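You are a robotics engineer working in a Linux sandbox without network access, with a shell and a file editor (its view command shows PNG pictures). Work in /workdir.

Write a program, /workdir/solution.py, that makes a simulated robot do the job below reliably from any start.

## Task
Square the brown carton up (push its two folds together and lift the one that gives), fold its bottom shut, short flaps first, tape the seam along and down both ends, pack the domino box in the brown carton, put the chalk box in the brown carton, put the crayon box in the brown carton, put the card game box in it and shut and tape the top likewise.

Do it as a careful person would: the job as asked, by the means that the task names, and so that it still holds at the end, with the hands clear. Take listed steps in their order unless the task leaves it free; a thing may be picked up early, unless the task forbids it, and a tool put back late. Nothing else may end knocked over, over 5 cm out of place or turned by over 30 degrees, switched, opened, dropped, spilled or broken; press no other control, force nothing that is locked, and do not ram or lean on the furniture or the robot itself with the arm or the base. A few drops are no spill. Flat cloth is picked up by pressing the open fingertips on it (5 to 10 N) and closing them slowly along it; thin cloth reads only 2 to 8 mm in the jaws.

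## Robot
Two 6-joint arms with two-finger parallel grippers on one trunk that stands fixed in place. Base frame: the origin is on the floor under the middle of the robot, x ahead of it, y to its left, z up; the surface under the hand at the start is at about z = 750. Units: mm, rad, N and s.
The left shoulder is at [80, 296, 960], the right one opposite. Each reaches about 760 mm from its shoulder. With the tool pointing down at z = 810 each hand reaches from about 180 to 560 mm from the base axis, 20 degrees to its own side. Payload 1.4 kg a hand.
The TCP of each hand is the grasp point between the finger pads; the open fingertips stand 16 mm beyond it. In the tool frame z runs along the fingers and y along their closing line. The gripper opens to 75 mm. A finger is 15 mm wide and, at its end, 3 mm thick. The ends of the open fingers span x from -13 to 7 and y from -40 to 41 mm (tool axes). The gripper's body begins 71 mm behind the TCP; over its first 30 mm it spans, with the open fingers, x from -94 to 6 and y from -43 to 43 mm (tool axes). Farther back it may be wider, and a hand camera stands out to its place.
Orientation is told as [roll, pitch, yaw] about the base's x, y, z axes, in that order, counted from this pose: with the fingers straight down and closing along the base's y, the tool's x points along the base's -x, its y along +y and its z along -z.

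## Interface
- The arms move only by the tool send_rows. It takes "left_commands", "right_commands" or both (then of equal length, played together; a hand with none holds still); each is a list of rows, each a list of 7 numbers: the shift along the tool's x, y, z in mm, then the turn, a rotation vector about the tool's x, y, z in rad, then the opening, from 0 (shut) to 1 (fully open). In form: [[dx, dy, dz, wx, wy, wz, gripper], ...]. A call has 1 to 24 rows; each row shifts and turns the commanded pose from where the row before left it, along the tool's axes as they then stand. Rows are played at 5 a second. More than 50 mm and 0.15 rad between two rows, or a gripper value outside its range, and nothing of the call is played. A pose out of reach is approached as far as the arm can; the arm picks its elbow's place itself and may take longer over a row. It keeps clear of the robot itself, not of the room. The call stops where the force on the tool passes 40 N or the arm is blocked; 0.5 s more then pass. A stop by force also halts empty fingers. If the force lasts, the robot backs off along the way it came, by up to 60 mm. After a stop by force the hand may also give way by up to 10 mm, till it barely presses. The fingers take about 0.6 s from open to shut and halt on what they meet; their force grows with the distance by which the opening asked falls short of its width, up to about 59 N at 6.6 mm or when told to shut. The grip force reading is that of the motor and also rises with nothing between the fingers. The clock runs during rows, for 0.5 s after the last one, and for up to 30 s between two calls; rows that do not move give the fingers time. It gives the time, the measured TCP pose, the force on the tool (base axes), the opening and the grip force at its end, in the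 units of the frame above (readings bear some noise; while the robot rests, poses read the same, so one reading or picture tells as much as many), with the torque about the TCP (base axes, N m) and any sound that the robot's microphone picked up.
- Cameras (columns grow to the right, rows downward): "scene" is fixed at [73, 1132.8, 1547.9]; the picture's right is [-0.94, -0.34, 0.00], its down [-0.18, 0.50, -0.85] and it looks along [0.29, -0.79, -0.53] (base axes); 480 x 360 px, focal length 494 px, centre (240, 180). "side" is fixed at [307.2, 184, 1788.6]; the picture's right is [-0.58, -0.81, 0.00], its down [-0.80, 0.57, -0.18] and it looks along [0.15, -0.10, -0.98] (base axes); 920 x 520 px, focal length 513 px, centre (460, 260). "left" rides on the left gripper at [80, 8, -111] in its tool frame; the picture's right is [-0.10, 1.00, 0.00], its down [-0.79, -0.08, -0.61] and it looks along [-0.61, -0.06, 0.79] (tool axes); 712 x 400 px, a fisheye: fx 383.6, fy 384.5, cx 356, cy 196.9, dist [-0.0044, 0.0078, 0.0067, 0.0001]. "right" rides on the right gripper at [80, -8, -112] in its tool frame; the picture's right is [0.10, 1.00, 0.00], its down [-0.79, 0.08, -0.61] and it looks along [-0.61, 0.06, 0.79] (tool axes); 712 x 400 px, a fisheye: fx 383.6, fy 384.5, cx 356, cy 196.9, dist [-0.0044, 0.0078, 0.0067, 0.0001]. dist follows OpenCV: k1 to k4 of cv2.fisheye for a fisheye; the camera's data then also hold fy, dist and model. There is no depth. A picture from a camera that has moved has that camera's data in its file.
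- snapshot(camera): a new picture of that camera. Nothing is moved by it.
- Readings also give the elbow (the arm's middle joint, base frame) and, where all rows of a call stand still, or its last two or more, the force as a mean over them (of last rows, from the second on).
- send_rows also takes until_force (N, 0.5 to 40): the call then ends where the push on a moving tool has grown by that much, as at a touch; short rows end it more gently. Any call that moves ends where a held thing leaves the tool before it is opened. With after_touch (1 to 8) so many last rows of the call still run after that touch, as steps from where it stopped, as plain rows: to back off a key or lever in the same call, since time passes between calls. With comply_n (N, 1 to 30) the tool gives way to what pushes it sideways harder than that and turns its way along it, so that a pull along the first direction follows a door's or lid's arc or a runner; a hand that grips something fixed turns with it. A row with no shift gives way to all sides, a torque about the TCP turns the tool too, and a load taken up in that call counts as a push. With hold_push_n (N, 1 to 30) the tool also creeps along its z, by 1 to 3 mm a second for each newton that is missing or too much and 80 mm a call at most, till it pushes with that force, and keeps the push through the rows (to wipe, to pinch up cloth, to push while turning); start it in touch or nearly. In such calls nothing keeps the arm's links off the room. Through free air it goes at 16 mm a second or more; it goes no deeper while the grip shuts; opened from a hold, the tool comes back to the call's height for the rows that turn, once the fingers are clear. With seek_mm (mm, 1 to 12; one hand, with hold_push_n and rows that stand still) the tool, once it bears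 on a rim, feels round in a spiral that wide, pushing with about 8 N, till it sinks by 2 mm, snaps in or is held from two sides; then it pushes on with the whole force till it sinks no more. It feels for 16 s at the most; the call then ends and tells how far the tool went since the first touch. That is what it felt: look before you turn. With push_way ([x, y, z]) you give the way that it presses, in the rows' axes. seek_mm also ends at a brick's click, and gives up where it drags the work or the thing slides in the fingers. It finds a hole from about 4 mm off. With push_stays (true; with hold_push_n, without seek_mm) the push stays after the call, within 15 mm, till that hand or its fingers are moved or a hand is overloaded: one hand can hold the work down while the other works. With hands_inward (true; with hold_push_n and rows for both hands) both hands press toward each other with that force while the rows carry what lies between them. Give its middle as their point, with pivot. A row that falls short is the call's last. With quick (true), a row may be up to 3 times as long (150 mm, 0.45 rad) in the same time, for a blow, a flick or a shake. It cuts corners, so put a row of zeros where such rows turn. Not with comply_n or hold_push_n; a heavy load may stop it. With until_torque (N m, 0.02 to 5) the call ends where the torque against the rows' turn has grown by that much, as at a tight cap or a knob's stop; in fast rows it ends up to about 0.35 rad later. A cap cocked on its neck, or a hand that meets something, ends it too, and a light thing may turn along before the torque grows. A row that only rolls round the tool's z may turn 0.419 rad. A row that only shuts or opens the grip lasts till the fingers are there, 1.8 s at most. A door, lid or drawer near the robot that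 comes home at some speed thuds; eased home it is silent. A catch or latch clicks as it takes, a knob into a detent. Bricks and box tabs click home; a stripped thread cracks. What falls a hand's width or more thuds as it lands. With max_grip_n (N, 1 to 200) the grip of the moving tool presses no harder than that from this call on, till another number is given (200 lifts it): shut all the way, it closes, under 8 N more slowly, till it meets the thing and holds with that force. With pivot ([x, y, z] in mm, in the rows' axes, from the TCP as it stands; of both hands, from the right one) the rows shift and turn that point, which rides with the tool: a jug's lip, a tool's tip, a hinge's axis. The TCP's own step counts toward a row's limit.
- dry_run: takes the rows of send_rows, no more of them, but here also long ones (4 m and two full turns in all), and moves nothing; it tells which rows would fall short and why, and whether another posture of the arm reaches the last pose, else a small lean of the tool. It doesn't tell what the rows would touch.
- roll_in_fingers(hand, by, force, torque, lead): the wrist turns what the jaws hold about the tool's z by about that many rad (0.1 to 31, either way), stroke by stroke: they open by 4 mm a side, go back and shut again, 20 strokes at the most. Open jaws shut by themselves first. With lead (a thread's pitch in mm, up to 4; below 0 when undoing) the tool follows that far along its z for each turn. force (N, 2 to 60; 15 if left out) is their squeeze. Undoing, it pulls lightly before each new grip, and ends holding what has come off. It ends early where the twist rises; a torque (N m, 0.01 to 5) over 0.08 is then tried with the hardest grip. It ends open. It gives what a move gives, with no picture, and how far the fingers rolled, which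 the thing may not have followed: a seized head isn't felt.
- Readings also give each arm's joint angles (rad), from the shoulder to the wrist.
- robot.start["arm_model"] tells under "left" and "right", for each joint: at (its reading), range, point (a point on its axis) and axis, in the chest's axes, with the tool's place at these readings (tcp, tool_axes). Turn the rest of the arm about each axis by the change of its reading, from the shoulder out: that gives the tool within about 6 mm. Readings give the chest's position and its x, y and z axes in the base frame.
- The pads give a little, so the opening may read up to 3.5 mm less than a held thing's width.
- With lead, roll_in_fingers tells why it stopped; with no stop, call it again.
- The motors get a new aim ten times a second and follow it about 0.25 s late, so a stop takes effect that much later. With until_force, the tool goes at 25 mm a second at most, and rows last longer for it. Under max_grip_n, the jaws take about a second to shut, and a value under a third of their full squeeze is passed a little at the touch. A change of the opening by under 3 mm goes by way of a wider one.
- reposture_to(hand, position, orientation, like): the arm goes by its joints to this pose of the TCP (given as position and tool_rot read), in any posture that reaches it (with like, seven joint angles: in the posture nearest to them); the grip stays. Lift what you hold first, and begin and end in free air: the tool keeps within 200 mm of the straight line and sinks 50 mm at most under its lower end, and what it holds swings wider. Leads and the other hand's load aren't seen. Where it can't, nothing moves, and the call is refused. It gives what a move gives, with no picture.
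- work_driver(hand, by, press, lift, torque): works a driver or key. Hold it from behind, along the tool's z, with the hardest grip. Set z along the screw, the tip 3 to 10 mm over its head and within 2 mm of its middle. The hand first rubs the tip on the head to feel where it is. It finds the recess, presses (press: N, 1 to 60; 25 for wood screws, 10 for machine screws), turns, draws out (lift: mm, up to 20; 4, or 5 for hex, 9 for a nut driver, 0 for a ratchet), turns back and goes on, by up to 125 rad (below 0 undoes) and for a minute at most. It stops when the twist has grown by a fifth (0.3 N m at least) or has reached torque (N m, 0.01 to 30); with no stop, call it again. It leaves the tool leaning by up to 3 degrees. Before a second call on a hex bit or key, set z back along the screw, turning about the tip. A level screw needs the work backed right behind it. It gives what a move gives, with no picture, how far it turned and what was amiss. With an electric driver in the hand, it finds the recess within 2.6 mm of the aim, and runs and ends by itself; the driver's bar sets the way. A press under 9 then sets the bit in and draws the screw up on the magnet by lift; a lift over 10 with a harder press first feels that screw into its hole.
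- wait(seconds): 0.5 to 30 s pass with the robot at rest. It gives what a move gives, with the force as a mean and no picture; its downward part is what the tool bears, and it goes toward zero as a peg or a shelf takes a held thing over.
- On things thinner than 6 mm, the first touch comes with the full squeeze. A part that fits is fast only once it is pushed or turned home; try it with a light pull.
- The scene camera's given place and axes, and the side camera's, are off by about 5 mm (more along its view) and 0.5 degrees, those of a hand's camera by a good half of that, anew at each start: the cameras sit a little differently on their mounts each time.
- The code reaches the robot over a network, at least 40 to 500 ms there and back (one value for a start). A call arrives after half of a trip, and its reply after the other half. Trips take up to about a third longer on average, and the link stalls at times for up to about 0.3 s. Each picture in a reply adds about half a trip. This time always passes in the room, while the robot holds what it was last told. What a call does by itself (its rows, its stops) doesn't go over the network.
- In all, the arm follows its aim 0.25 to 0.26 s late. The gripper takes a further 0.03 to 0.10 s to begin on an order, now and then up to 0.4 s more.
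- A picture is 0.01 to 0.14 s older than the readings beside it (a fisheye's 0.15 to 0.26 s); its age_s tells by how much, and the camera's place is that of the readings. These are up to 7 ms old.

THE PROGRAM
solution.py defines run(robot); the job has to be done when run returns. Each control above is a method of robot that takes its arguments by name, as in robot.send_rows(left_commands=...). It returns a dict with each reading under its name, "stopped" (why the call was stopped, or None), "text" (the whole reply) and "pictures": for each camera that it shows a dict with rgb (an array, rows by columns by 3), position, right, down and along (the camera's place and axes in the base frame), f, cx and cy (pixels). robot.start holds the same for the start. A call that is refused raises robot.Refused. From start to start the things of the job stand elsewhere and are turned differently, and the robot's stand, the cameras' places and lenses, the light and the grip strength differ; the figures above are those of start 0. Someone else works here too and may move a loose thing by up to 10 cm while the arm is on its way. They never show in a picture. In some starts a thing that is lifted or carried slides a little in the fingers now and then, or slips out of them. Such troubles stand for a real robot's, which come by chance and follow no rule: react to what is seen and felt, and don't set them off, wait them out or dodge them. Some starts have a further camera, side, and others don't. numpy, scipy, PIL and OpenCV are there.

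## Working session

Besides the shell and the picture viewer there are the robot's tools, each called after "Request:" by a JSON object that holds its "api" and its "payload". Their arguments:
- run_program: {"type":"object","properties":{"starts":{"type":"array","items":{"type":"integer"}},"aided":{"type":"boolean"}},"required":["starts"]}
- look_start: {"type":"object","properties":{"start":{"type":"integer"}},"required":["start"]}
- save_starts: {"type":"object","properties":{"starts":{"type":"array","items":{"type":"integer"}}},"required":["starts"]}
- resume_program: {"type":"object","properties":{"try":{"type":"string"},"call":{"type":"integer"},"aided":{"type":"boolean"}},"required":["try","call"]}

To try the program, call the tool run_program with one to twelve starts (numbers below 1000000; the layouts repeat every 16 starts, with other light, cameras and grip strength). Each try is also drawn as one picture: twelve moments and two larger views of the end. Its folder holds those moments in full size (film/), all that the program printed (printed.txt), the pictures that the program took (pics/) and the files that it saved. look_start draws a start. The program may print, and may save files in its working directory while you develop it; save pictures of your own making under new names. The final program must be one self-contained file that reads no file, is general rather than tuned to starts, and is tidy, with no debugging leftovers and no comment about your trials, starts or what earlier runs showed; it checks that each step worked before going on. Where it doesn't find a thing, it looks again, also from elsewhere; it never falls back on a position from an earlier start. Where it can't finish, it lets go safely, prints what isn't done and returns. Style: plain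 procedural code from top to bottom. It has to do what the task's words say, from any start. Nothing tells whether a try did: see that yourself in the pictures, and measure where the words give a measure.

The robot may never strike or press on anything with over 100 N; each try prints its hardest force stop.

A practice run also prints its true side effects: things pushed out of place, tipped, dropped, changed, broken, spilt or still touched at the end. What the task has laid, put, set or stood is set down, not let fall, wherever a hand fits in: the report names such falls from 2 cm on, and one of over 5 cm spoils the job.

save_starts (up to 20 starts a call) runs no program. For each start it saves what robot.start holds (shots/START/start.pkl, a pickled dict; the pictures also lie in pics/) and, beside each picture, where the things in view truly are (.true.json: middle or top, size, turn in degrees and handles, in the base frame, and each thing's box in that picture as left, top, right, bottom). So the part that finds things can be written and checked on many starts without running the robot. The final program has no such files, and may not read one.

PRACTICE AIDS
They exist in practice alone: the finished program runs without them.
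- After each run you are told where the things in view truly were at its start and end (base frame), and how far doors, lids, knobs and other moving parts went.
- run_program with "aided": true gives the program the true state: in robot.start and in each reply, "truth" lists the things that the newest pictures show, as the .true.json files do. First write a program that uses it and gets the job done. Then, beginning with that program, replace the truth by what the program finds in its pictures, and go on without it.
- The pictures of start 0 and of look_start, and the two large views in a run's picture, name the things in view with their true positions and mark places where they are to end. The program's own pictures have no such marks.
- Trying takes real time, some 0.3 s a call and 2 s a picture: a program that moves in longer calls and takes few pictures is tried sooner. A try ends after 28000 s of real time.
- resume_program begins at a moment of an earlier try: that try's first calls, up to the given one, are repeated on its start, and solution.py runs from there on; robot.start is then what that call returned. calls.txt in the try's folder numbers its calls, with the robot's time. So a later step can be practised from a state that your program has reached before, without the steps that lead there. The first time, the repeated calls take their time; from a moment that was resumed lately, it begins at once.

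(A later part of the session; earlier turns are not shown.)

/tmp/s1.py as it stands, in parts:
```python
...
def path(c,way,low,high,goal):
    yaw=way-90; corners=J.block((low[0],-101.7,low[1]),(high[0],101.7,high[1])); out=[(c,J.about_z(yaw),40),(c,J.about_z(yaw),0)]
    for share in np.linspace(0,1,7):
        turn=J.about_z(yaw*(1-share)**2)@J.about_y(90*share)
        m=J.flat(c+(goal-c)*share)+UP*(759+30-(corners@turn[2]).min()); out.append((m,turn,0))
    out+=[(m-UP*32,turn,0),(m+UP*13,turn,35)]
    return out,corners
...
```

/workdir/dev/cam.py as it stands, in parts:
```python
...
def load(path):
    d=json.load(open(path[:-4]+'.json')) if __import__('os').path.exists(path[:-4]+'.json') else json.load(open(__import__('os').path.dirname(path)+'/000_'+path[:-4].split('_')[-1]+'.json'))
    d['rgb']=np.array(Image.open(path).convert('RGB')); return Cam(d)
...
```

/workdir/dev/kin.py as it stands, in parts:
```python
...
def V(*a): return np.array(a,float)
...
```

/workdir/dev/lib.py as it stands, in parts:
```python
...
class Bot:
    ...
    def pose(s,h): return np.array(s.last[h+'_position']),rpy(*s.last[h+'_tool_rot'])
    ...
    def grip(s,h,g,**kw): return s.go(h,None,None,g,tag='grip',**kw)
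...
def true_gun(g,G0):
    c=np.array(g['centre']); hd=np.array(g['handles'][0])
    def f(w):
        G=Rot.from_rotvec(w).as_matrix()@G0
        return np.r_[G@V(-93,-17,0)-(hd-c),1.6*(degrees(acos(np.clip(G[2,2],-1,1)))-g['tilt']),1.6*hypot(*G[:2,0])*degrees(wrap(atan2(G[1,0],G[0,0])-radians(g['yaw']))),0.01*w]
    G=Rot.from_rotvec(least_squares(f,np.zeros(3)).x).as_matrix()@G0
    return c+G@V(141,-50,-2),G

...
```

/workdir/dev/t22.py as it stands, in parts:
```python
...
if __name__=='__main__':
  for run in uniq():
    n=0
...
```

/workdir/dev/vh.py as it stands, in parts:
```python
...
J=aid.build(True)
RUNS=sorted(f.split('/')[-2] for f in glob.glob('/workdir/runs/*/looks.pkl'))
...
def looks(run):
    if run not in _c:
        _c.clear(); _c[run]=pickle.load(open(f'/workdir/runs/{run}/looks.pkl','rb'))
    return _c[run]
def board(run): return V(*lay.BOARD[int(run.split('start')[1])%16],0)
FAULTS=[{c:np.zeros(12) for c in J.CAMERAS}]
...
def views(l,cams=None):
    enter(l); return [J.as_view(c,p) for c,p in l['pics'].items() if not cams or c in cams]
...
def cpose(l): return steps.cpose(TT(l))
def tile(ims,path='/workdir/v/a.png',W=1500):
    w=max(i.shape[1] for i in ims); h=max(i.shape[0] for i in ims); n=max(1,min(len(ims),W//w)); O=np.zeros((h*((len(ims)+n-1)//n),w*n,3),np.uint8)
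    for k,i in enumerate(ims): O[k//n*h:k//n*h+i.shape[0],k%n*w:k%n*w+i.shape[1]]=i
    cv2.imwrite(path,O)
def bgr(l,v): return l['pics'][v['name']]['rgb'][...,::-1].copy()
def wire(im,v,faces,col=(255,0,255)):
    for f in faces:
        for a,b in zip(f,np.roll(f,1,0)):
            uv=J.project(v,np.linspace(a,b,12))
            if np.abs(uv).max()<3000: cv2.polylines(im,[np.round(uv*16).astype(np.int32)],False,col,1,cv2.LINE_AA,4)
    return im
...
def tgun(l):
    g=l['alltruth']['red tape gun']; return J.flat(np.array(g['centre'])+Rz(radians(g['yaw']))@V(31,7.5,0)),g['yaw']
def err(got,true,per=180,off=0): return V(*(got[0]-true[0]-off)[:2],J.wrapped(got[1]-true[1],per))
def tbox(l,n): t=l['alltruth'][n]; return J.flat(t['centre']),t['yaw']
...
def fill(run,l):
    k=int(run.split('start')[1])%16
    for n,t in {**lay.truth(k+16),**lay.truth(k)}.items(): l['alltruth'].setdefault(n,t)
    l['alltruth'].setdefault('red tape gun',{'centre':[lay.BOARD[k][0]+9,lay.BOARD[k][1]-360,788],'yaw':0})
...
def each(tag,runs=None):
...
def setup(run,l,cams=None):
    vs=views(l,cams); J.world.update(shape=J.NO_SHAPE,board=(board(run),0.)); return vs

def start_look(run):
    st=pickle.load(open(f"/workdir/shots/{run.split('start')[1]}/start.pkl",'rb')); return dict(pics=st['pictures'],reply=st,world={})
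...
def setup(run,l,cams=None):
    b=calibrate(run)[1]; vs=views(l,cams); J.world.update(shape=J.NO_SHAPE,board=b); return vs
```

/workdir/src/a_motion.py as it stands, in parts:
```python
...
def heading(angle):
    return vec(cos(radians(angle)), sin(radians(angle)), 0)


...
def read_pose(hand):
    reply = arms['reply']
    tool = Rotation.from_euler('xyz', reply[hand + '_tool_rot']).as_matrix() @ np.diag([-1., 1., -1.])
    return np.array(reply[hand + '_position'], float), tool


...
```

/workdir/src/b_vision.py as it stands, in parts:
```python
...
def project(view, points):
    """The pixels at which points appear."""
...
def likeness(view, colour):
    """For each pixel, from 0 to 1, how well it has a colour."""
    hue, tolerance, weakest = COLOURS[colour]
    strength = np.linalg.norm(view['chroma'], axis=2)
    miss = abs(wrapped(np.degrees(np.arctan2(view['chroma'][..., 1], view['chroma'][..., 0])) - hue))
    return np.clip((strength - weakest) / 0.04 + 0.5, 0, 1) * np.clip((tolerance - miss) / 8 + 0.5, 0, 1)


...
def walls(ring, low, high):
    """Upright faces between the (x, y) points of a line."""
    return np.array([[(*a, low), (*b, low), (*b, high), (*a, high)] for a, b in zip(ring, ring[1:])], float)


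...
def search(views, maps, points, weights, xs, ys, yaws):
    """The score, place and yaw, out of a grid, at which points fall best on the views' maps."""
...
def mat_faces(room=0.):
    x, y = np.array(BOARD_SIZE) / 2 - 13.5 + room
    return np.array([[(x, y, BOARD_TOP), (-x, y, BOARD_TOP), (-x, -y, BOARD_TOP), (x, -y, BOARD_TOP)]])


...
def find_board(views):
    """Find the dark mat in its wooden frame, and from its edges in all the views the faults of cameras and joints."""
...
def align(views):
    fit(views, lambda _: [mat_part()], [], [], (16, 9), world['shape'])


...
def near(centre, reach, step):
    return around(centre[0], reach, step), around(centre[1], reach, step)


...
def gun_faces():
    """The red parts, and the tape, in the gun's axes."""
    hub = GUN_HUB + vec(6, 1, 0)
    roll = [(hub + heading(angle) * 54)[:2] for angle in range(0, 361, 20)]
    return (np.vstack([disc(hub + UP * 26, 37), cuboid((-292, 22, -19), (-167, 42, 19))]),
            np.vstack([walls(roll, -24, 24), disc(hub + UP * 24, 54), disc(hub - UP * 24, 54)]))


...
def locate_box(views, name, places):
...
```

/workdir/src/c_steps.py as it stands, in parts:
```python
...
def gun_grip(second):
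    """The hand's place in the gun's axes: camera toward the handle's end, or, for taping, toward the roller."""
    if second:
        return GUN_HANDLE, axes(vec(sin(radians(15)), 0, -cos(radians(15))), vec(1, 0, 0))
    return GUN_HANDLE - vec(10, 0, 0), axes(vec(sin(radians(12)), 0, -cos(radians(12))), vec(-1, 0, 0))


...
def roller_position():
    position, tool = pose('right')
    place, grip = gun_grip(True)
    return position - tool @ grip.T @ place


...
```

```bash
cd /workdir/dev; sed -i "s/for run in uniq():/for run in ['049_start16','049_start25','049_start23','049_start14','048_start15','040_start5']:/" t22.py; python t22.py 2>&1 | cut -c1-170
```

```text
049_start16 9 0.75 [-2.   0.1  0.6] true [ 0. -0.  0.  0.] fit [ 3.  2. -1.  1.] scan [0, 4, 0, 0] 0.5s
049_start16 10 0.77 [-2.2  0.6  0.2] true [ 0. 89.  0. 90.] fit [ 3. 88. -1. 89.] scan [0, 88, 0, 88] 0.5s
049_start16 11 0.74 [-2.7  2.2 -0.4] true [ 0. 89. -0. 90.] fit [-1. 87.  2. 89.] scan [0, 88, 0, 88] 0.5s
049_start16 12 0.83 [-2.8  1.8 -0. ] true [53. 89. 53. 90.] fit [53. 87. 54. 87.] scan [52, 88, 52, 88] 0.5s
049_start16 16 0.67 [-3.   0.9 -0.1] true [90. 90. 90. 90.] fit [91. 86. 88. 88.] scan [92, 84, -4, 84] 0.5s
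049_start16 17 0.69 [-1.1 -0.8  0.3] true [90. 90. 90. 90.] fit [87. 89. 73. 85.] scan [44, 88, 44, 84] 0.5s
049_start16 19 0.79 [-1.9  1.2  0.3] true [0. 0. 1. 0.] fit [ 3.  1.  0. -0.] scan [4, 0, 0, 0] 0.5s
049_start16 21 0.74 [-2.   0.9  0.2] true [-1.  0. -0. -1.] fit [ 0.  0. -1. -1.] scan [0, 0, 0, -4] 0.5s
049_start16 23 0.76 [-1.6  1.7  0.4] true [-1. -1. -0. -1.] fit [ 0. -1. -1.  1.] scan [0, -4, 0, 0] 0.5s
049_start16 25 0.77 [-1.8  1.7  0.2] true [-1. -1. -0. -1.] fit [ 0. -1. -1. -0.] scan [0, 0, 0, 0] 0.5s
049_start16 28 0.77 [-2.   1.1  0.4] true [-1. 88. -0. 85.] fit [ 1. 87. -0. 84.] scan [0, 88, 0, 84] 0.5s
049_start16 29 0.74 [0.4 3.3 0.3] true [-1. 88. -1. 85.] fit [-3. 88.  2. 85.] scan [-4, 88, 0, 84] 0.5s
049_start16 30 0.87 [-2.6  1.3  0.5] true [53. 88. 53. 88.] fit [53. 86. 53. 86.] scan [52, 84, 52, 84] 0.5s
049_start16 33 0.56 [-3.3 -0.   1.1] true [90. 90. 90. 90.] fit [90. 87. 91. 88.] scan [100, 84, 32, 88] 0.4s
049_start25 6 0.73 [ 0.4 -7.6  0.4] true [ 0. -0.  0.  0.] fit [ 1.  1. -1.  0.] scan [0, 0, 0, 0] 0.6s
049_start25 7 0.67 [-0.5 -7.6 -0.1] true [ 0. 86.  0. 91.] fit [ 3. 85. -3. 89.] scan [4, 84, -4, 88] 0.5s
049_start25 8 0.73 [-0.6 -7.  -0.8] true [ 0. 86. -0. 91.] fit [ 1. 85. -0. 89.] scan [0, 84, 0, 4] 0.5s
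049_start25 9 0.78 [-0.7 -4.9 -0.5] true [53. 88. 53. 91.] fit [53. 86. 52. 87.] scan [52, 84, 52, 88] 0.5s
049_start25 13 0.61 [-0.4 -5.7  0.5] true [90. 90. 90. 90.] fit [89. 86. 88. 88.] scan [92, 80, -8, 92] 0.5s
049_start25 14 0.60 [ 1.2 -6.7  0.7] true [90. 90. 90. 90.] fit [89. 88. 92. 85.] scan [108, 88, 72, 128] 0.5s
049_start25 16 0.78 [-0.4 -6.2  0.3] true [ 1. -0.  1.  0.] fit [2. 1. 0. 1.] scan [4, 0, 0, 0] 0.5s
049_start25 18 0.79 [-0.7 -5.4 -0.2] true [-1. -0.  1. -1.] fit [0. 1. 1. 0.] scan [0, 0, 0, 0] 0.5s
049_start23 8 0.80 [-1.8 -0.8  0.7] true [ 0. -0.  0.  0.] fit [ 2.  2. -1. -0.] scan [4, 0, 0, 0] 0.5s
049_start23 9 0.76 [-2.4 -1.2  0.3] true [ 0. 81.  0. 79.] fit [ 4. 81. -2. 78.] scan [4, 80, 0, 80] 0.5s
049_start23 10 0.74 [-0.6  1.8 -0.4] true [ 0. 81.  1. 79.] fit [-1. 81.  3. 78.] scan [0, 80, 4, 8] 0.5s
049_start23 11 0.79 [-1.4  0.7  0.3] true [53. 87. 53. 87.] fit [51. 85. 52. 86.] scan [52, 84, 52, 88] 0.5s
049_start14 5 0.76 [-4.6  1.6  1.1] true [ 0. -0.  0.  0.] fit [3. 1. 1. 0.] scan [4, 0, 0, 0] 0.5s
049_start14 6 0.72 [-5.1  1.5  0.3] true [ 0. 88.  0. 81.] fit [ 4. 87.  0. 80.] scan [4, 88, 0, 80] 0.5s
049_start14 7 0.67 [-4.6  0.9  0.7] true [ 0. 88.  1. 81.] fit [ 2. 87.  0. 79.] scan [0, 88, 0, 80] 0.5s
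049_start14 8 0.75 [-4.2  1.1 -0.1] true [53. 88. 53. 87.] fit [53. 86. 53. 85.] scan [52, 84, 52, 88] 0.5s
048_start15 6 0.77 [-1.8 -3.4  1. ] true [ 0. -0.  0.  0.] fit [ 3.  2. -0.  0.] scan [4, 4, 0, 0] 0.5s
048_start15 7 0.75 [-1.5 -3.3 -0.6] true [ 0. 89.  0. 85.] fit [ 4. 87. -0. 83.] scan [4, 88, 0, 84] 0.5s
048_start15 8 0.75 [-1.6 -2.1 -0.4] true [ 0. 89.  1. 85.] fit [ 1. 88.  1. 83.] scan [0, 88, 0, 84] 0.5s
048_start15 9 0.79 [-1.4 -1.5  0.1] true [53. 89. 53. 88.] fit [52. 87. 52. 85.] scan [52, 88, 52, 84] 0.5s
040_start5 6 0.57 [ 4.8 -4.8  1.3] true [ 0. -0.  0.  1.] fit [ 0.  2.  2. -5.] scan [0, 4, 0, -4] 0.6s
040_start5 7 0.76 [ 0.7  1.2 -0.8] true [-1. 30. -2. 49.] fit [ 1. 29. -2. 48.] scan [0, 28, 0, 48] 0.6s
040_start5 8 0.78 [-0.1  0.8 -0.7] true [-1. 77. -1. 61.] fit [ 1. 76. -3. 61.] scan [0, 76, -4, 60] 0.5s
040_start5 9 0.78 [ 0.7  1.  -0.8] true [-1. 82. -2. 80.] fit [ 2. 81. -1. 79.] scan [0, 80, 0, 80] 0.5s
```

```bash
cd /workdir/dev; cat > t23.py <<'P'
from vh import *
ims=[]
for run,idx in (('049_start16',(16,33)),('049_start25',(13,))):
  for i in idx:
    l=looks(run)[i]; vs=setup(run,l)
    for v in vs:
        im=bgr(l,v); m=J.likeness(v,'tape')>0.5; c=J.project(v,V(*cpose(l)[0][:2],cpose(l)[0][2]+40)[None])[0].astype(int)
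        r=170 if v['name'] in J.HANDS else 60
        im2=im.copy(); im2[m]=(255,0,255)
        cr=lambda a:cv2.resize(cv2.getRectSubPix(a,(2*r,2*r),(float(c[0]),float(c[1]))),(250,250))
        ims+= [cr(im),cr(im2)]
tile(ims)
P
python t23.py; sed -i "s/^for name,tags in .*/for name,tags in (('AB',['survey','calB']),('ABEF',['survey','calB','calE','calF']),('BEF',['calB','calE','calF']),('ABEFD',['survey','calB','calE','calF','calD'])):/; s/    print(name,'joint.*/    print(name,B[:,0],B[:,1],'tcp',T[:,0].std(0))/" t21.py; python t21.py
```

```text
AB [-2.4 -4.2 -2.7 -3.1 -2.3 -3.3 -1.6 -3.9] [ 0.3 -3.5  0.3 -0.7 -5.4 -2.7  0.5 -3.5] tcp [1.2 1.3 1.1]
ABEF [-1.9 -3.  -2.6 -2.7 -1.5 -3.1 -2.2 -2.8] [ 0.5 -1.5  0.1 -1.2 -3.3 -1.5  0.6 -2.1] tcp [1.  1.3 1. ]
BEF [-2.6 -3.1 -2.9 -3.  -1.4 -3.8 -2.3 -3.2] [ 0.7 -1.8  0.1 -1.2 -3.4 -1.4  0.6 -2.1] tcp [1.1 1.4 1. ]
ABEFD [-1.7 -2.8 -2.6 -2.4 -0.6 -2.7 -2.4 -2.3] [ 0.4 -1.7  0.1 -1.2 -3.2 -1.3  0.7 -2.1] tcp [1.  1.3 1.1]
```

View /workdir/v/a.png

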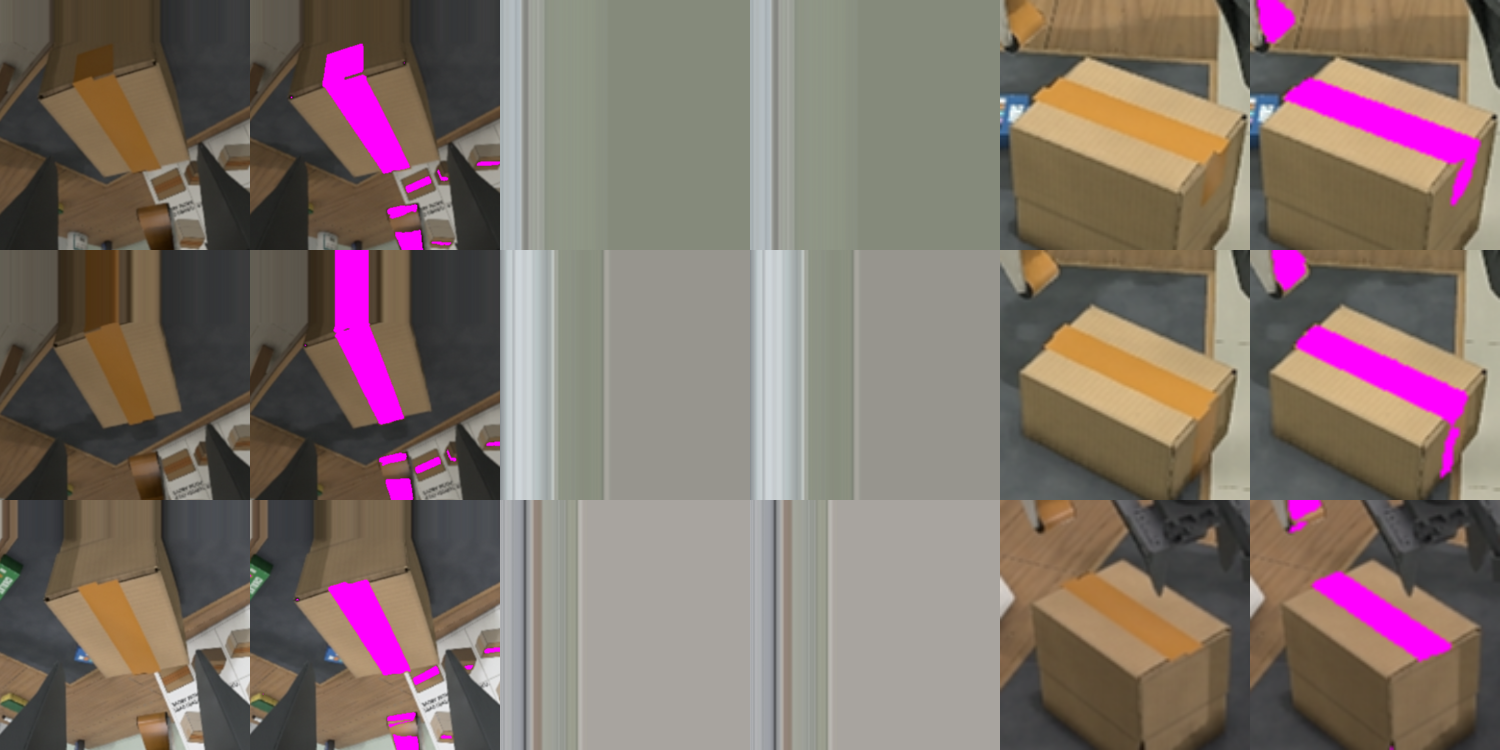

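```bash
cd /workdir/dev; cat > t24.py <<'P'
from vh import *
runs=sorted(r for r in RUNS if r.startswith('052'))
for cams in (('left',),('right',),('scene',),('side',)):
    B=[];F=[]
    for run in runs:
        FAULTS[0]={c:np.zeros(12) for c in J.CAMERAS}
        vs=views(start_look(run),cams)+sum((views(l,cams) for l in looks(run) if l['tag'][:3] in('sur','cal')),[]); J.world['board']=None; ok=J.find_board(vs)
        if ok: B.append([*(J.world['board'][0]-board(run))[:2],J.world['board'][1]]); F.append(J.world['faults'][cams[0]])
    B=np.array(B); print(cams,len(B),B.mean(0),B.std(0),np.round(np.mean(F,0),2).tolist())
P
python t24.py; python - <<'P'
import pickle,numpy as np,sys
sys.path.insert(0,'/workdir/dev')
from vh import *
for s in (0,3):
    st=pickle.load(open(f'/workdir/shots/{s}/start.pkl','rb')); J.arms['reply']=st
    for h in J.HANDS:
        p,R=J.read_pose(h); P=st['pictures'][h]; print(h,(np.array(P['position'])-p)@R,np.round(np.array(P['along'])@R,3).tolist(),P['f'],P['cx'],P['cy'])
P
```

```text
('left',) 8 [-1.4 -1.9 -0. ] [1.8 2.  0.4] [-0.06, -0.28, 0.59, -0.02, 0.06, 0.02, 0.0, -0.05, -0.06, 0.93, -0.64, -1.28]
('right',) 8 [-3.6 14.9  0. ] [ 1.9 42.4  0.5] [0.28, 0.23, 1.04, -0.14, -0.03, -0.03, 0.01, -0.05, -0.14, -0.58, 0.25, 0.41]
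('scene',) 8 [-1.4  5.6 -0.1] [ 5.6 14.1  0.3] [0.02, 0.44, 1.66, -0.06, 0.06, -0.05, 0.0, 0.0, 0.0, 0.0, 0.0, 0.0]
('side',) 8 [ -4.3 -26.2  -0. ] [ 3.8 75.   0.1] [-0.02, 0.02, 0.87, -0.04, 0.0, -0.0, 0.0, 0.0, 0.0, 0.0, 0.0, 0.0]
left [  79.4    7.9 -111.8] [-0.609, -0.058, 0.791] 383.6 356.0 196.9
right [  79.4   -7.9 -112. ] [-0.608, 0.062, 0.792] 383.6 356.0 196.9
left [  80.3    7.6 -111.4] [-0.61, -0.061, 0.79] 383.6 356.0 196.9
right [  79.7   -8.4 -111.8] [-0.61, 0.061, 0.79] 383.6 356.0 196.9
```

```bash
cd /workdir/dev; cat > t24.py <<'P'
from vh import *
runs=sorted(r for r in RUNS if r.startswith('052'))
av=J.as_view
def variant(dfix,dhand,ins):
    def as_view(c,p):
        v=av(c,p); v['centre']=v['centre']+(dhand if c in J.HANDS else dfix); return v
    J.as_view=as_view
    def mat_faces(room=0.):
        x,y=np.array(J.BOARD_SIZE)/2-V(*ins)+room; return np.array([[(x,y,759),(-x,y,759),(-x,-y,759),(x,-y,759)]])
    J.mat_faces=mat_faces
    B=[];O=[];Z=[]
    for run in runs:
        FAULTS[0]={c:np.zeros(12) for c in J.CAMERAS}
        L=[l for l in looks(run) if l['tag'] in('survey','calB','calE','calF')]
        vs=views(start_look(run))+sum((views(l) for l in L),[]); J.world.update(board=None,shape=J.NO_SHAPE,boxes={}); ok=J.find_board(vs)
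        B.append([*(J.world['board'][0]-board(run))[:2],J.world['debug']*100]); fill(run,L[-1]); J.world['gun']=tgun(L[-1]); Z.append([J.world['faults'][c][2] for c in J.CAMERAS])
        for n in J.BOXES:
            t=tbox(L[-1],n)
            if J.locate_box(vs[4:],n,J.near(t[0],0,10)): O.append(err(J.world['boxes'][n],t))
    B=np.array(B);O=np.array(O); print(dfix,dhand,ins,'board',B.mean(0),B.std(0),'boxes',len(O),np.median(O,0),O.std(0),'z',np.mean(Z,0),flush=True)
variant(0,0,(13.5,13.5)); variant(0.5,0.5,(13.5,13.5)); variant(0,0,(12,12)); variant(0.5,0,(12,12))
P
python t24.py
```

```text
0 0 (13.5, 13.5) board [-2.5 -1.  90.1] [0.4 1.1 1.9] boxes 32 [-1.9 -1.  -0.1] [1.  1.2 0.4] z [0.3 1.4 2.6 1.5]
0.5 0.5 (13.5, 13.5) board [-2.6 -0.9 90.1] [0.5 1.2 2. ] boxes 32 [-2.  -1.  -0.1] [1.  1.2 0.4] z [0.2 1.4 2.7 1.5]
0 0 (12, 12) board [ 0.1 -1.1 90.3] [0.8 1.5 2.1] boxes 32 [ 0.4 -1.  -0.2] [1.2 1.5 0.5] z [-0.9  0.1 -1.8 -3.5]
0.5 0 (12, 12) board [ 0.1 -1.  90.3] [0.9 1.5 2.2] boxes 32 [ 0.4 -1.  -0.2] [1.3 1.5 0.5] z [-0.9  0.2 -1.7 -3.4]
```

```bash
cd /workdir/dev; sed -i '$d' t24.py; echo "variant(0,0,(12,15)); variant(0,0,(12.5,12.5)); variant(0,0,(12,18))" >> t24.py; python t24.py
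```

```text
0 0 (12, 15) board [ 0.2 -1.7 87.2] [0.9 1.7 3. ] boxes 32 [ 0.3 -2.3 -0.2] [1.2 1.7 0.5] z [-0.1  1.1 -0.8 -0.7]
0 0 (12.5, 12.5) board [-0.8 -1.  90.3] [0.7 1.3 2.1] boxes 32 [-0.4 -0.8 -0.2] [1.1 1.3 0.4] z [-0.5  0.6 -0.3 -1.8]
0 0 (12, 18) board [-0.1 -0.4 84.3] [1.1 4.  3.8] boxes 32 [-0.  -2.4 -0.1] [1.3 2.9 0.5] z [ 0.1  1.3  0.2 -1.4]
```

```bash
cd /workdir; sed -i 's|np.array(BOARD_SIZE) / 2 - 13.5 + room|np.array(BOARD_SIZE) / 2 - 12.5 + room|' src/b_vision.py; python - <<'P'
import glob,re,numpy as np
for f in sorted(glob.glob('runs/0[345]*/trace.txt')):
    last=None; B={}; out=[]
    for l in open(f):
        w=l.split()
        m=re.search(r'\| C (\S+) (\S+) (\S+) top .* th (\S+)',l)
        if m:
            c=np.array([float(m[i]) for i in (1,2)]); th=float(m[4])
            if last is not None and np.abs(c-last).max()>9 and th<4 and 'slide_flat' not in l: out.append(f'{w[0]} {w[2][:34]} C{c-last}')
            last=c
        for m in re.finditer(r' (domi|chal|cray|card) (\S+) (\S+) (\S+) y',l):
            c=np.array([float(m[i]) for i in (2,3,4)])
            if m[1] in B and c[2]<779 and B[m[1]][2]<779 and np.abs(c-B[m[1]]).max()>9 and 'drag' not in l: out.append(f'{w[0]} {w[2][:34]} {m[1]}{(c-B[m[1]])[:2]}')
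            B[m[1]]=c
        if 'left the tool' in l: out.append(f'{w[0]} {w[2][:30]} SLIP')
    if out: print(f.split('/')[1],*out[:5],sep=' | ')
P
grep -h "snap" runs/049_start16/trace.txt runs/049_start25/trace.txt runs/049_start14/trace.txt runs/049_start23/trace.txt| sed 's/| C.*roller/ roller/' | cut -c1-200
```

```text
037_start9 | 16 open_tube:243<square_up:278 C[-4. 12.] | 17 open_tube:245<square_up:278 C[  4. -36.] | 21 set_creases:264<square_up:279 C[  0. -12.]
038_start1 | 21 l[-5 C[ 0. 19.]
038_start5 | 60 l[-5 C[-2. 21.] | 73 l[-10 C[ 1. 41.] | 75 l[-13 C[ 6. 18.] | 76 l[-17 C[ 7. 20.] | 77 l[-20 C[ 7. 20.]
039_start72 | 32 l[-7 C[ -3. -24.] | 33 l[-2 C[  0. -17.] | 37 l[-3 C[ -5. -23.] | 42 l[-4 C[ -5. -20.] | 48 l[1 C[ -2. -22.]
039_start8 | 41 l[2 C[ -2. -19.]
039_start88 | 14 l[-8 C[ -1. -22.] | 15 l[-2 C[ -1. -13.] | 22 l[-6 C[ -3. -19.] | 27 l[-2 C[ -4. -19.] | 36 l[-1 C[ -2. -15.]
041_start14 | 9 pick_box:130<move_box_clear:151 domi[ 7. 16.] | 10 pick_box:131<move_box_clear:151 domi[19. 44.]
041_start9 | 10 pick_box:131<move_box_clear:151 domi[27. 58.]
048_start11 | 111 raise_corner:326<open_tube:329 C[ 7. 47.]
048_start16 | 41 pick_box:134<move_box_clear:185 card[38.  7.] | 42 pick_box:135<move_box_clear:185 card[24.  5.]
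048_start23 | 82 raise_corner:326<open_tube:329 C[ -3. -31.] | 99 raise_corner:326<open_tube:329 C[-23. 155.]
048_start25 | 25 pick_box:134<move_box_clear:185 chal[  1. -30.] | 26 pick_box:135<move_box_clear:185 chal[  0. -53.]
049_start16 | 245 approach:77<pick_box:127 card[ -3. -15.]
052_start10 | 40 pick_box:147 chal[  7. -23.] | 41 pick_box:148 chal[ 10. -31.]
052_start16 | 43 pick_box:147 chal[-16.   8.] | 44 pick_box:148 chal[-43.  18.]
052_start24 | 78 l[-48 SLIP
198 t459 roll:724<run_tape:750 r[-1 1 -0 F -3 0 -4 w22]  roller 118 8 -59 heard: snap
392 t887 roll:724<run_tape:734 r[-0 4 -2 F 4 -3 -6 w22]  roller -115 1 -27 heard: snap, rip
410 t939 roll:724<run_tape:749 r[-1 0 -2 F -6 2 -3 w22]  roller 114 6 -60 heard: snap, rip
411 t942 roll:724<run_tape:750 r[-2 3 -1 F -3 2 -4 w22]  roller 117 9 -59 heard: rip, snap
162 t299 roll:724<run_tape:747 l[-23 -1 -2 F -0 -0 21 w0] r[30 -26 -7 F 0 2 -4 w22]  roller 67 -36 13 heard: snap
169 t316 run_tape:754<tape_seam:761 r[0 -3 -3 F -3 0 -6 w22]  roller -148 -3 69 heard: snap
```

```bash
cd /workdir; grep "run_tape" runs/049_start25/trace.txt | sed 's/| C/|/; s/ top .* az/ az/; s/ t [-0-9? ]* roller/ roller/; s/roll:724<run_tape//' | cut -c1-170; echo; grep "run_tape" runs/049_start16/trace.txt | sed -n 28,54p | sed 's/| C/|/; s/ top .* az/ az/; s/ b [-0-9? ]* t / t /; s/roll:724<run_tape//' | cut -c1-170
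```

```text
138 t246 run_tape:717<tape_seam:761 r[2 -3 -6 F 1 -0 -4 w22] | 382 14 880 az 156 th 88 b 91 88 53 53 roller -152 -5 66 
141 t247 run_tape:728<tape_seam:761 l[1 -0 2 F 0 0 0 w68] | 382 14 880 az 156 th 88 b 91 88 53 53 roller -150 -5 66 
142 t252 run_tape:729<tape_seam:761 l[-3 1 3 F -2 -0 19 w67] | 383 15 880 az 156 th 88 b 91 90 90 90 roller -149 -6 66 
143 t253 :730 r[2 -2 -2 F 0 -0 -4 w22] | 383 15 880 az 156 th 88 b 91 90 90 90 roller -146 -6 -54 
144 t255 :731 r[2 -1 -5 F 1 1 -4 w22] | 383 15 880 az 156 th 88 b 91 90 90 90 roller -122 -4 -56 
145 t257 :732 l[-1 1 3 F -4 3 20 w67] r[-2 -1 -6 F 5 -3 -4 w22] | 383 15 880 az 156 th 88 b 91 90 90 90 roller -116 -4 -57 
146 t259 :734 r[2 -2 -6 F 5 -3 -6 w22] | 383 15 880 az 156 th 88 b 91 90 90 90 roller -116 -3 -31 heard: rip
147 t261 :735 r[2 -2 -3 F 4 -2 -4 w22] | 383 15 880 az 156 th 88 b 91 90 90 90 roller -116 -2 -3 heard: rip
148 t264 :736 l[-4 2 3 F -2 0 18 w67] r[0 -2 -1 F -0 -0 -5 w22] | 383 15 880 az 156 th 88 b 91 90 90 90 roller -112 -3 41 
149 t267 :737 r[-4 2 -8 F 0 0 -4 w22] | 383 15 880 az 156 th 88 b 91 90 90 90 roller -63 -4 33 
150 t268 :738 r[-4 2 -5 F 1 0 -3 w22] | 383 15 880 az 156 th 88 b 91 90 90 90 roller -65 -4 13 
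151 t272 :739 r[-5 2 -3 F 1 0 5 w22] | 383 15 880 az 156 th 88 b 90 90 90 90 roller -65 -1 13 heard: rip
152 t274 :740 r[-5 2 -2 F 2 -0 3 w22] | 383 15 880 az 156 th 88 b 90 90 90 90 roller -39 1 12 heard: rip
153 t276 run_tape:742<tape_seam:761 l[-0 1 -2 F -1 1 -1 w68] | 383 15 880 az 156 th 88 b 90 90 90 90 roller -39 1 12 
154 t280 run_tape:743<tape_seam:761 l[-13 6 5 F -3 4 19 w0] | 383 14 880 az 156 th 88 b 90 90 90 90 roller -37 1 12 
155 t282 :745 r[-5 3 -1 F 1 -0 4 w22] | 383 14 880 az 156 th 88 b 90 90 90 90 roller -15 3 13 heard: rip, rip
156 t285 :745 r[-5 4 -1 F 2 0 4 w22] | 383 13 880 az 156 th 88 b 90 90 90 90 roller 11 3 12 heard: rip
157 t287 :745 r[-5 3 -0 F 0 0 4 w22] | 383 13 880 az 156 th 88 b 90 90 90 90 roller 35 1 12 heard: rip
158 t289 :745 r[-5 2 0 F 2 -2 3 w22] | 383 13 880 az 156 th 88 b 90 90 90 90 roller 58 -1 12 heard: rip
159 t290 :745 r[-5 1 0 F 0 -2 3 w22] | 383 13 880 az 155 th 88 b 90 90 90 90 roller 81 -2 13 heard: rip
160 t292 :745 r[-14 5 -31 F 1 1 -4 w22] | 383 13 880 az 155 th 88 b 90 90 90 90 roller 126 -10 -27 heard: rip
161 t296 :746 r[0 -2 1 F -0 1 -3 w22] | 383 12 880 az 156 th 88 b 90 90 90 90 roller 137 5 -6 
162 t299 :747 l[-23 -1 -2 F -0 -0 21 w0] r[30 -26 -7 F 0 2 -4 w22] | 383 12 880 az 156 th 88 b 90 90 90 90 roller 67 -36 13 heard: snap
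163 t301 :748 r[33 -30 8 F -0 -1 1 w22] | 383 12 880 az 156 th 88 b 90 90 90 90 roller 58 -27 13 
164 t303 :749 r[35 -29 22 F -1 -2 4 w22] | 383 12 880 az 156 th 88 b 90 90 90 90 roller 51 -25 13 
165 t305 :750 r[27 -16 41 F -0 -2 4 w22] | 383 12 880 az 156 th 88 b 90 90 90 90 roller 60 12 13 heard: rip
166 t307 :751 l[-10 -5 4 F 0 -0 17 w0] r[3 2 9 F 0 2 -3 w22] | 383 12 880 az 156 th 88 b 90 90 90 90 roller 146 12 -42 heard: rip
167 t309 :752 r[1 -1 -4 F 1 -1 -4 w22] | 383 12 880 az 156 th 88 b 90 90 90 90 roller 139 -4 48 
168 t312 run_tape:753<tape_seam:761 l[-1 0 -3 F -1 -0 -1 w0] | 383 12 880 az 156 th 88 b 90 90 90 90 roller 139 -4 48 
169 t316 run_tape:754<tape_seam:761 r[0 -3 -3 F -3 0 -6 w22] | 383 12 880 az 156 th 88 b 90 90 90 90 roller -148 -3 69 heard: snap
170 t317 run_tape:755<tape_seam:761 l[-1 1 -0 F 1 -0 1 w74] | 383 12 880 az 156 th 88 b 90 90 90 90 roller -147 -3 70 

200 t464 :752 r[-1 2 -3 F -1 -0 -5 w22] | 388 16 880 az 156 th 87 t 0 ? ? -1 roller 139 6 39 
201 t468 run_tape:753<tape_seam:761 l[1 -0 -6 F -0 1 -2 w0] | 388 16 880 az 156 th 87 t 0 ? ? -1 roller 140 5 39 
202 t472 run_tape:754<tape_seam:761 r[-1 0 -4 F -2 -0 -7 w22] | 388 16 880 az 156 th 87 t 0 ? ? -1 roller -133 5 64 
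203 t474 run_tape:755<tape_seam:761 l[-1 -0 -6 F 0 -1 -2 w75] | 388 16 880 az 156 th 87 t 0 ? ? -1 roller -133 5 64 
384 t868 run_tape:717<tape_seam:761 r[-1 2 -4 F -0 -0 -4 w22] | 382 7 811 az 152 th 88 t 88 88 53 53 roller -136 -8 63 
387 t872 run_tape:728<tape_seam:761 l[-2 -2 1 F 0 -0 1 w68] | 382 7 811 az 152 th 88 t 88 88 53 53 roller -136 -8 63 
388 t877 run_tape:729<tape_seam:761 l[-4 3 -1 F -3 2 21 w67] | 382 7 811 az 152 th 88 t 90 90 88 90 roller -134 -9 63 
389 t879 :730 r[-4 2 -0 F 1 -0 -4 w22] | 381 6 811 az 151 th 88 t 90 90 88 90 roller -139 -0 -51 
390 t881 :731 r[0 0 -3 F 0 0 -3 w22] | 382 6 811 az 151 th 88 t 90 90 88 90 roller -121 -2 -54 
391 t884 :732 l[-2 1 0 F -5 5 20 w67] r[-2 4 -4 F 6 -4 -4 w22] | 382 7 811 az 152 th 88 t 90 90 88 90 roller -116 -2 -55 heard: rip
392 t887 :734 r[-0 4 -2 F 4 -3 -6 w22] | 382 6 811 az 151 th 88 t 90 90 88 90 roller -115 1 -27 heard: snap, rip
393 t889 :735 r[-6 11 12 F 3 -2 -1 w22] | 382 6 811 az 152 th 88 t 90 90 88 90 roller -103 10 12 heard: rip
394 t893 :736 l[-4 2 -2 F -2 2 19 w67] r[0 3 -6 F 1 0 -4 w22] | 382 6 811 az 152 th 88 t 90 90 88 90 roller -112 -12 35 
395 t895 :737 r[-5 6 -8 F -0 -1 -3 w22] | 382 6 811 az 152 th 88 t 90 90 88 90 roller -64 -7 33 
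396 t898 :738 r[-7 5 -2 F -0 -2 -2 w22] | 382 6 811 az 152 th 88 t 90 90 89 90 roller -63 -3 14 heard: rip
397 t902 :739 r[-8 5 1 F 1 0 4 w22] | 382 6 811 az 152 th 88 t 90 90 89 90 roller -66 2 14 
398 t905 :740 r[-7 6 2 F 2 0 4 w22] | 382 6 811 az 152 th 88 t 90 90 89 90 roller -40 4 14 heard: rip
399 t907 run_tape:742<tape_seam:761 l[2 -4 -4 F 1 -1 -0 w68] | 382 6 811 az 152 th 88 t 90 90 89 90 roller -40 4 14 
400 t912 run_tape:743<tape_seam:761 l[-11 5 2 F -4 5 22 w0] | 382 6 811 az 152 th 88 t 90 90 89 90 roller -40 4 14 
401 t914 :745 r[-2 5 4 F 2 -1 4 w22] | 383 5 811 az 151 th 88 t 90 90 90 90 roller -24 4 13 heard: rip
402 t917 :745 r[-1 3 6 F 0 -1 4 w22] | 383 5 811 az 151 th 88 t 90 90 90 90 roller -6 1 13 heard: rip
403 t919 :745 r[-3 4 6 F 0 -2 4 w22] | 383 5 811 az 152 th 88 t 90 90 90 90 roller 21 2 12 heard: rip
404 t922 :745 r[-6 7 7 F 0 0 4 w22] | 383 5 811 az 152 th 88 t 90 90 90 90 roller 48 7 13 heard: rip
405 t924 :745 r[-7 7 8 F 1 -2 4 w22] | 383 5 811 az 152 th 88 t 90 90 90 90 roller 72 7 14 heard: rip
406 t926 :745 r[-5 6 7 F 1 -1 5 w22] | 383 5 811 az 151 th 88 t 90 90 90 90 roller 91 5 14 heard: rip
407 t931 :746 r[-2 3 -0 F 0 0 -3 w22] | 384 4 811 az 151 th 88 t 90 90 90 90 roller 128 -1 -15 
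408 t934 :747 l[-14 5 -5 F 0 2 22 w0] r[-2 1 -3 F -6 2 -3 w22] | 384 4 811 az 151 th 88 t 90 90 90 90 roller 116 1 -17 heard: rip
```

```bash
cd /workdir/dev; grep -n "def true_gun" -A14 lib.py; cat > t25.py <<'P'
from vh import *
ims=[]
for run,i,l in each('roller',['049_start16','049_start25','049_start14','049_start23','048_start14','048_start16']):
    vs=setup(run,l); p,R=J.pose('right'); place,grip=J.gun_grip(True); G=R@grip.T
    t,TG=lib.true_gun(l['truth']['red tape gun'],G)[:2]; J.world['faults']={c:np.zeros(12) for c in J.CAMERAS}; raw=J.roller_position(); J.world['faults']=FAULTS[0]
    print(run,i,'raw err',(t-raw)@G,'calibrated',(t-J.roller_position())@G,l['truth']['red tape gun'])
    red,tape=J.gun_faces()
    if len(ims)<8:
      for v in vs:
        im=bgr(l,v); wire(im,v,J.roller_position()+red@G.T,(0,255,0)); wire(im,v,J.roller_position()+tape[:18]@G.T,(255,0,0))
        c=J.project(v,(J.roller_position()+G@V(-110,40,0))[None])[0]; r=200 if v['name'] in J.HANDS else 75
        ims.append(cv2.resize(cv2.getRectSubPix(im,(2*r,2*r),(float(c[0]),float(c[1]))),(370,370)))
tile(ims)
P
python t25.py
```

```text
146:def true_gun(g,G0):
147-    c=np.array(g['centre']); hd=np.array(g['handles'][0])
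148-    def f(w):
149-        G=Rot.from_rotvec(w).as_matrix()@G0
150-        return np.r_[G@V(-93,-17,0)-(hd-c),1.6*(degrees(acos(np.clip(G[2,2],-1,1)))-g['tilt']),1.6*hypot(*G[:2,0])*degrees(wrap(atan2(G[1,0],G[0,0])-radians(g['yaw']))),0.01*w]
151-    G=Rot.from_rotvec(least_squares(f,np.zeros(3)).x).as_matrix()@G0
152-    return c+G@V(141,-50,-2),G
153-
154-def hold_gun(grip,W=3.7):
155-    LOAD['right']=(W,grip[1].T@(V(-115,55,0)-grip[0]),grip[1].T@(-grip[0]))
156-def gun_path(b,grip,way,n=8):
157-    """way: list of (roller,G[,F])"""
158-    r0,G0=gun_of(*b.des['right'][:2],grip); F0=b.des['right'][3]; out=[]
159-    for w in way:
160-        r,G=w[:2]; F=np.array(w[2],float) if len(w)>2 else Z
049_start16 15 raw err [  6.9 -10.6   1. ] calibrated [ 3.4  0.1 -3.1] {'name': 'red tape gun', 'centre': [547.0, -55.0, 1138.0], 'size': [307.0, 125.0, 58.0], 'yaw': -37.0, 'tilt': 89, 'foot_top_z': [979.0, 1298.0], 'handles': [[523.0, -42.0, 1230.0]]}
049_start16 32 raw err [  7.  -12.8   6. ] calibrated [ 3.3 -2.1  2. ] {'name': 'red tape gun', 'centre': [529.0, -79.0, 1072.0], 'size': [307.0, 125.0, 58.0], 'yaw': -46.0, 'tilt': 88, 'foot_top_z': [912.0, 1232.0], 'handles': [[507.0, -63.0, 1163.0]]}
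049_start25 12 raw err [3.3 0.1 0.7] calibrated [ 2.3 -3.8  2.1] {'name': 'red tape gun', 'centre': [541.0, -64.0, 1146.0], 'size': [307.0, 125.0, 58.0], 'yaw': -34.0, 'tilt': 89, 'foot_top_z': [983.0, 1308.0], 'handles': [[512.0, -48.0, 1235.0]]}
049_start14 11 raw err [ 6.6 12.2  8.7] calibrated [-3.  -1.2  7.7] {'name': 'red tape gun', 'centre': [537.0, -69.0, 1147.0], 'size': [307.0, 125.0, 58.0], 'yaw': -40.0, 'tilt': 87, 'foot_top_z': [982.0, 1311.0], 'handles': [[507.0, -49.0, 1235.0]]}
049_start23 14 raw err [ -3.8  -7.5 -10.3] calibrated [ 5.8  0.1 -9.1] {'name': 'red tape gun', 'centre': [512.0, -90.0, 1153.0], 'size': [307.0, 125.0, 58.0], 'yaw': -8.0, 'tilt': 93, 'foot_top_z': [990.0, 1315.0], 'handles': [[481.0, -79.0, 1242.0]]}
048_start14 11 raw err [ 4.7 10.8  4.1] calibrated [-5.4 -2.9  2.8] {'name': 'red tape gun', 'centre': [515.0, -94.0, 1148.0], 'size': [307.0, 125.0, 58.0], 'yaw': -54.0, 'tilt': 87, 'foot_top_z': [984.0, 1313.0], 'handles': [[490.0, -67.0, 1236.0]]}
048_start16 17 raw err [ 8.5 -9.9  7.3] calibrated [ 4.2 -0.3  3.5] {'name': 'red tape gun', 'centre': [520.0, -93.0, 1142.0], 'size': [307.0, 125.0, 58.0], 'yaw': -53.0, 'tilt': 88, 'foot_top_z': [982.0, 1302.0], 'handles': [[500.0, -73.0, 1233.0]]}
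```

View /workdir/v/a.png

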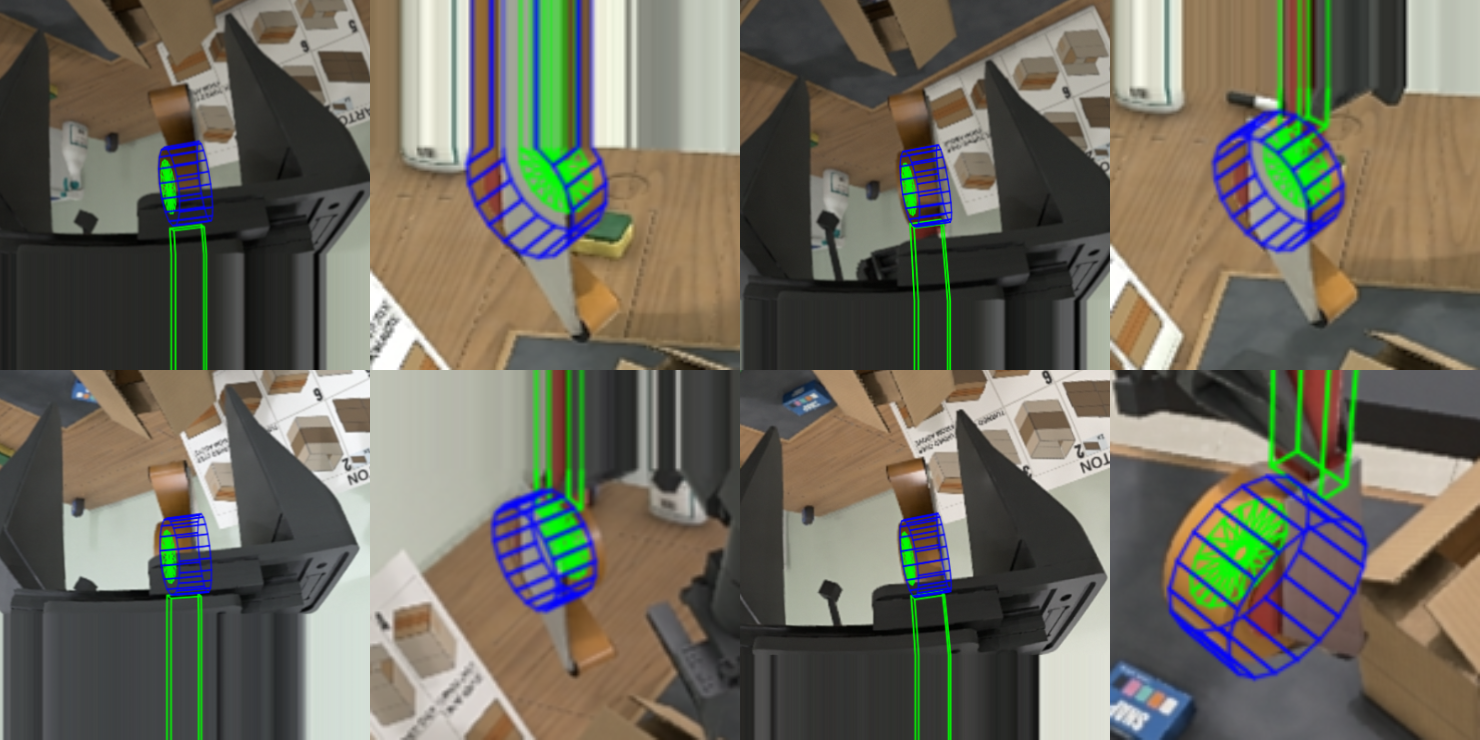

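```bash
cd /workdir/dev; cat > t26.py <<'P'
from vh import *
ims=[]
for run,i,l in each('roller',['049_start16','049_start25','049_start14','049_start23','048_start16']):
    vs=setup(run,l); J.align(vs); p,R=J.pose('right'); place,grip=J.gun_grip(True); G=R@grip.T
    t,TG=lib.true_gun(l['truth']['red tape gun'],G)[:2]
    strip=J.walls([(-55,66),(-8,-8)],-24,24)
    for v in vs:
        c=J.project(v,(t+G@V(-30,30,0))[None])[0]; r=50 if v['name'] in J.HANDS else 40; k=370/2/r
        im=cv2.resize(cv2.getRectSubPix(bgr(l,v),(2*r,2*r),(float(c[0]),float(c[1]))),(370,370),interpolation=cv2.INTER_CUBIC)
        z={**v,'focal':v['focal']*k,'centre':(v['centre']-c)*k+184.5}
        wire(im,z,t+strip@TG.T,(0,255,0)); wire(im,z,t+J.walls([(J.heading(a)*12)[:2] for a in range(0,361,45)],-24,24)@TG.T,(255,0,0)); ims.append(im)
tile(ims)
P
python t26.py
```

```text
(no output)
```

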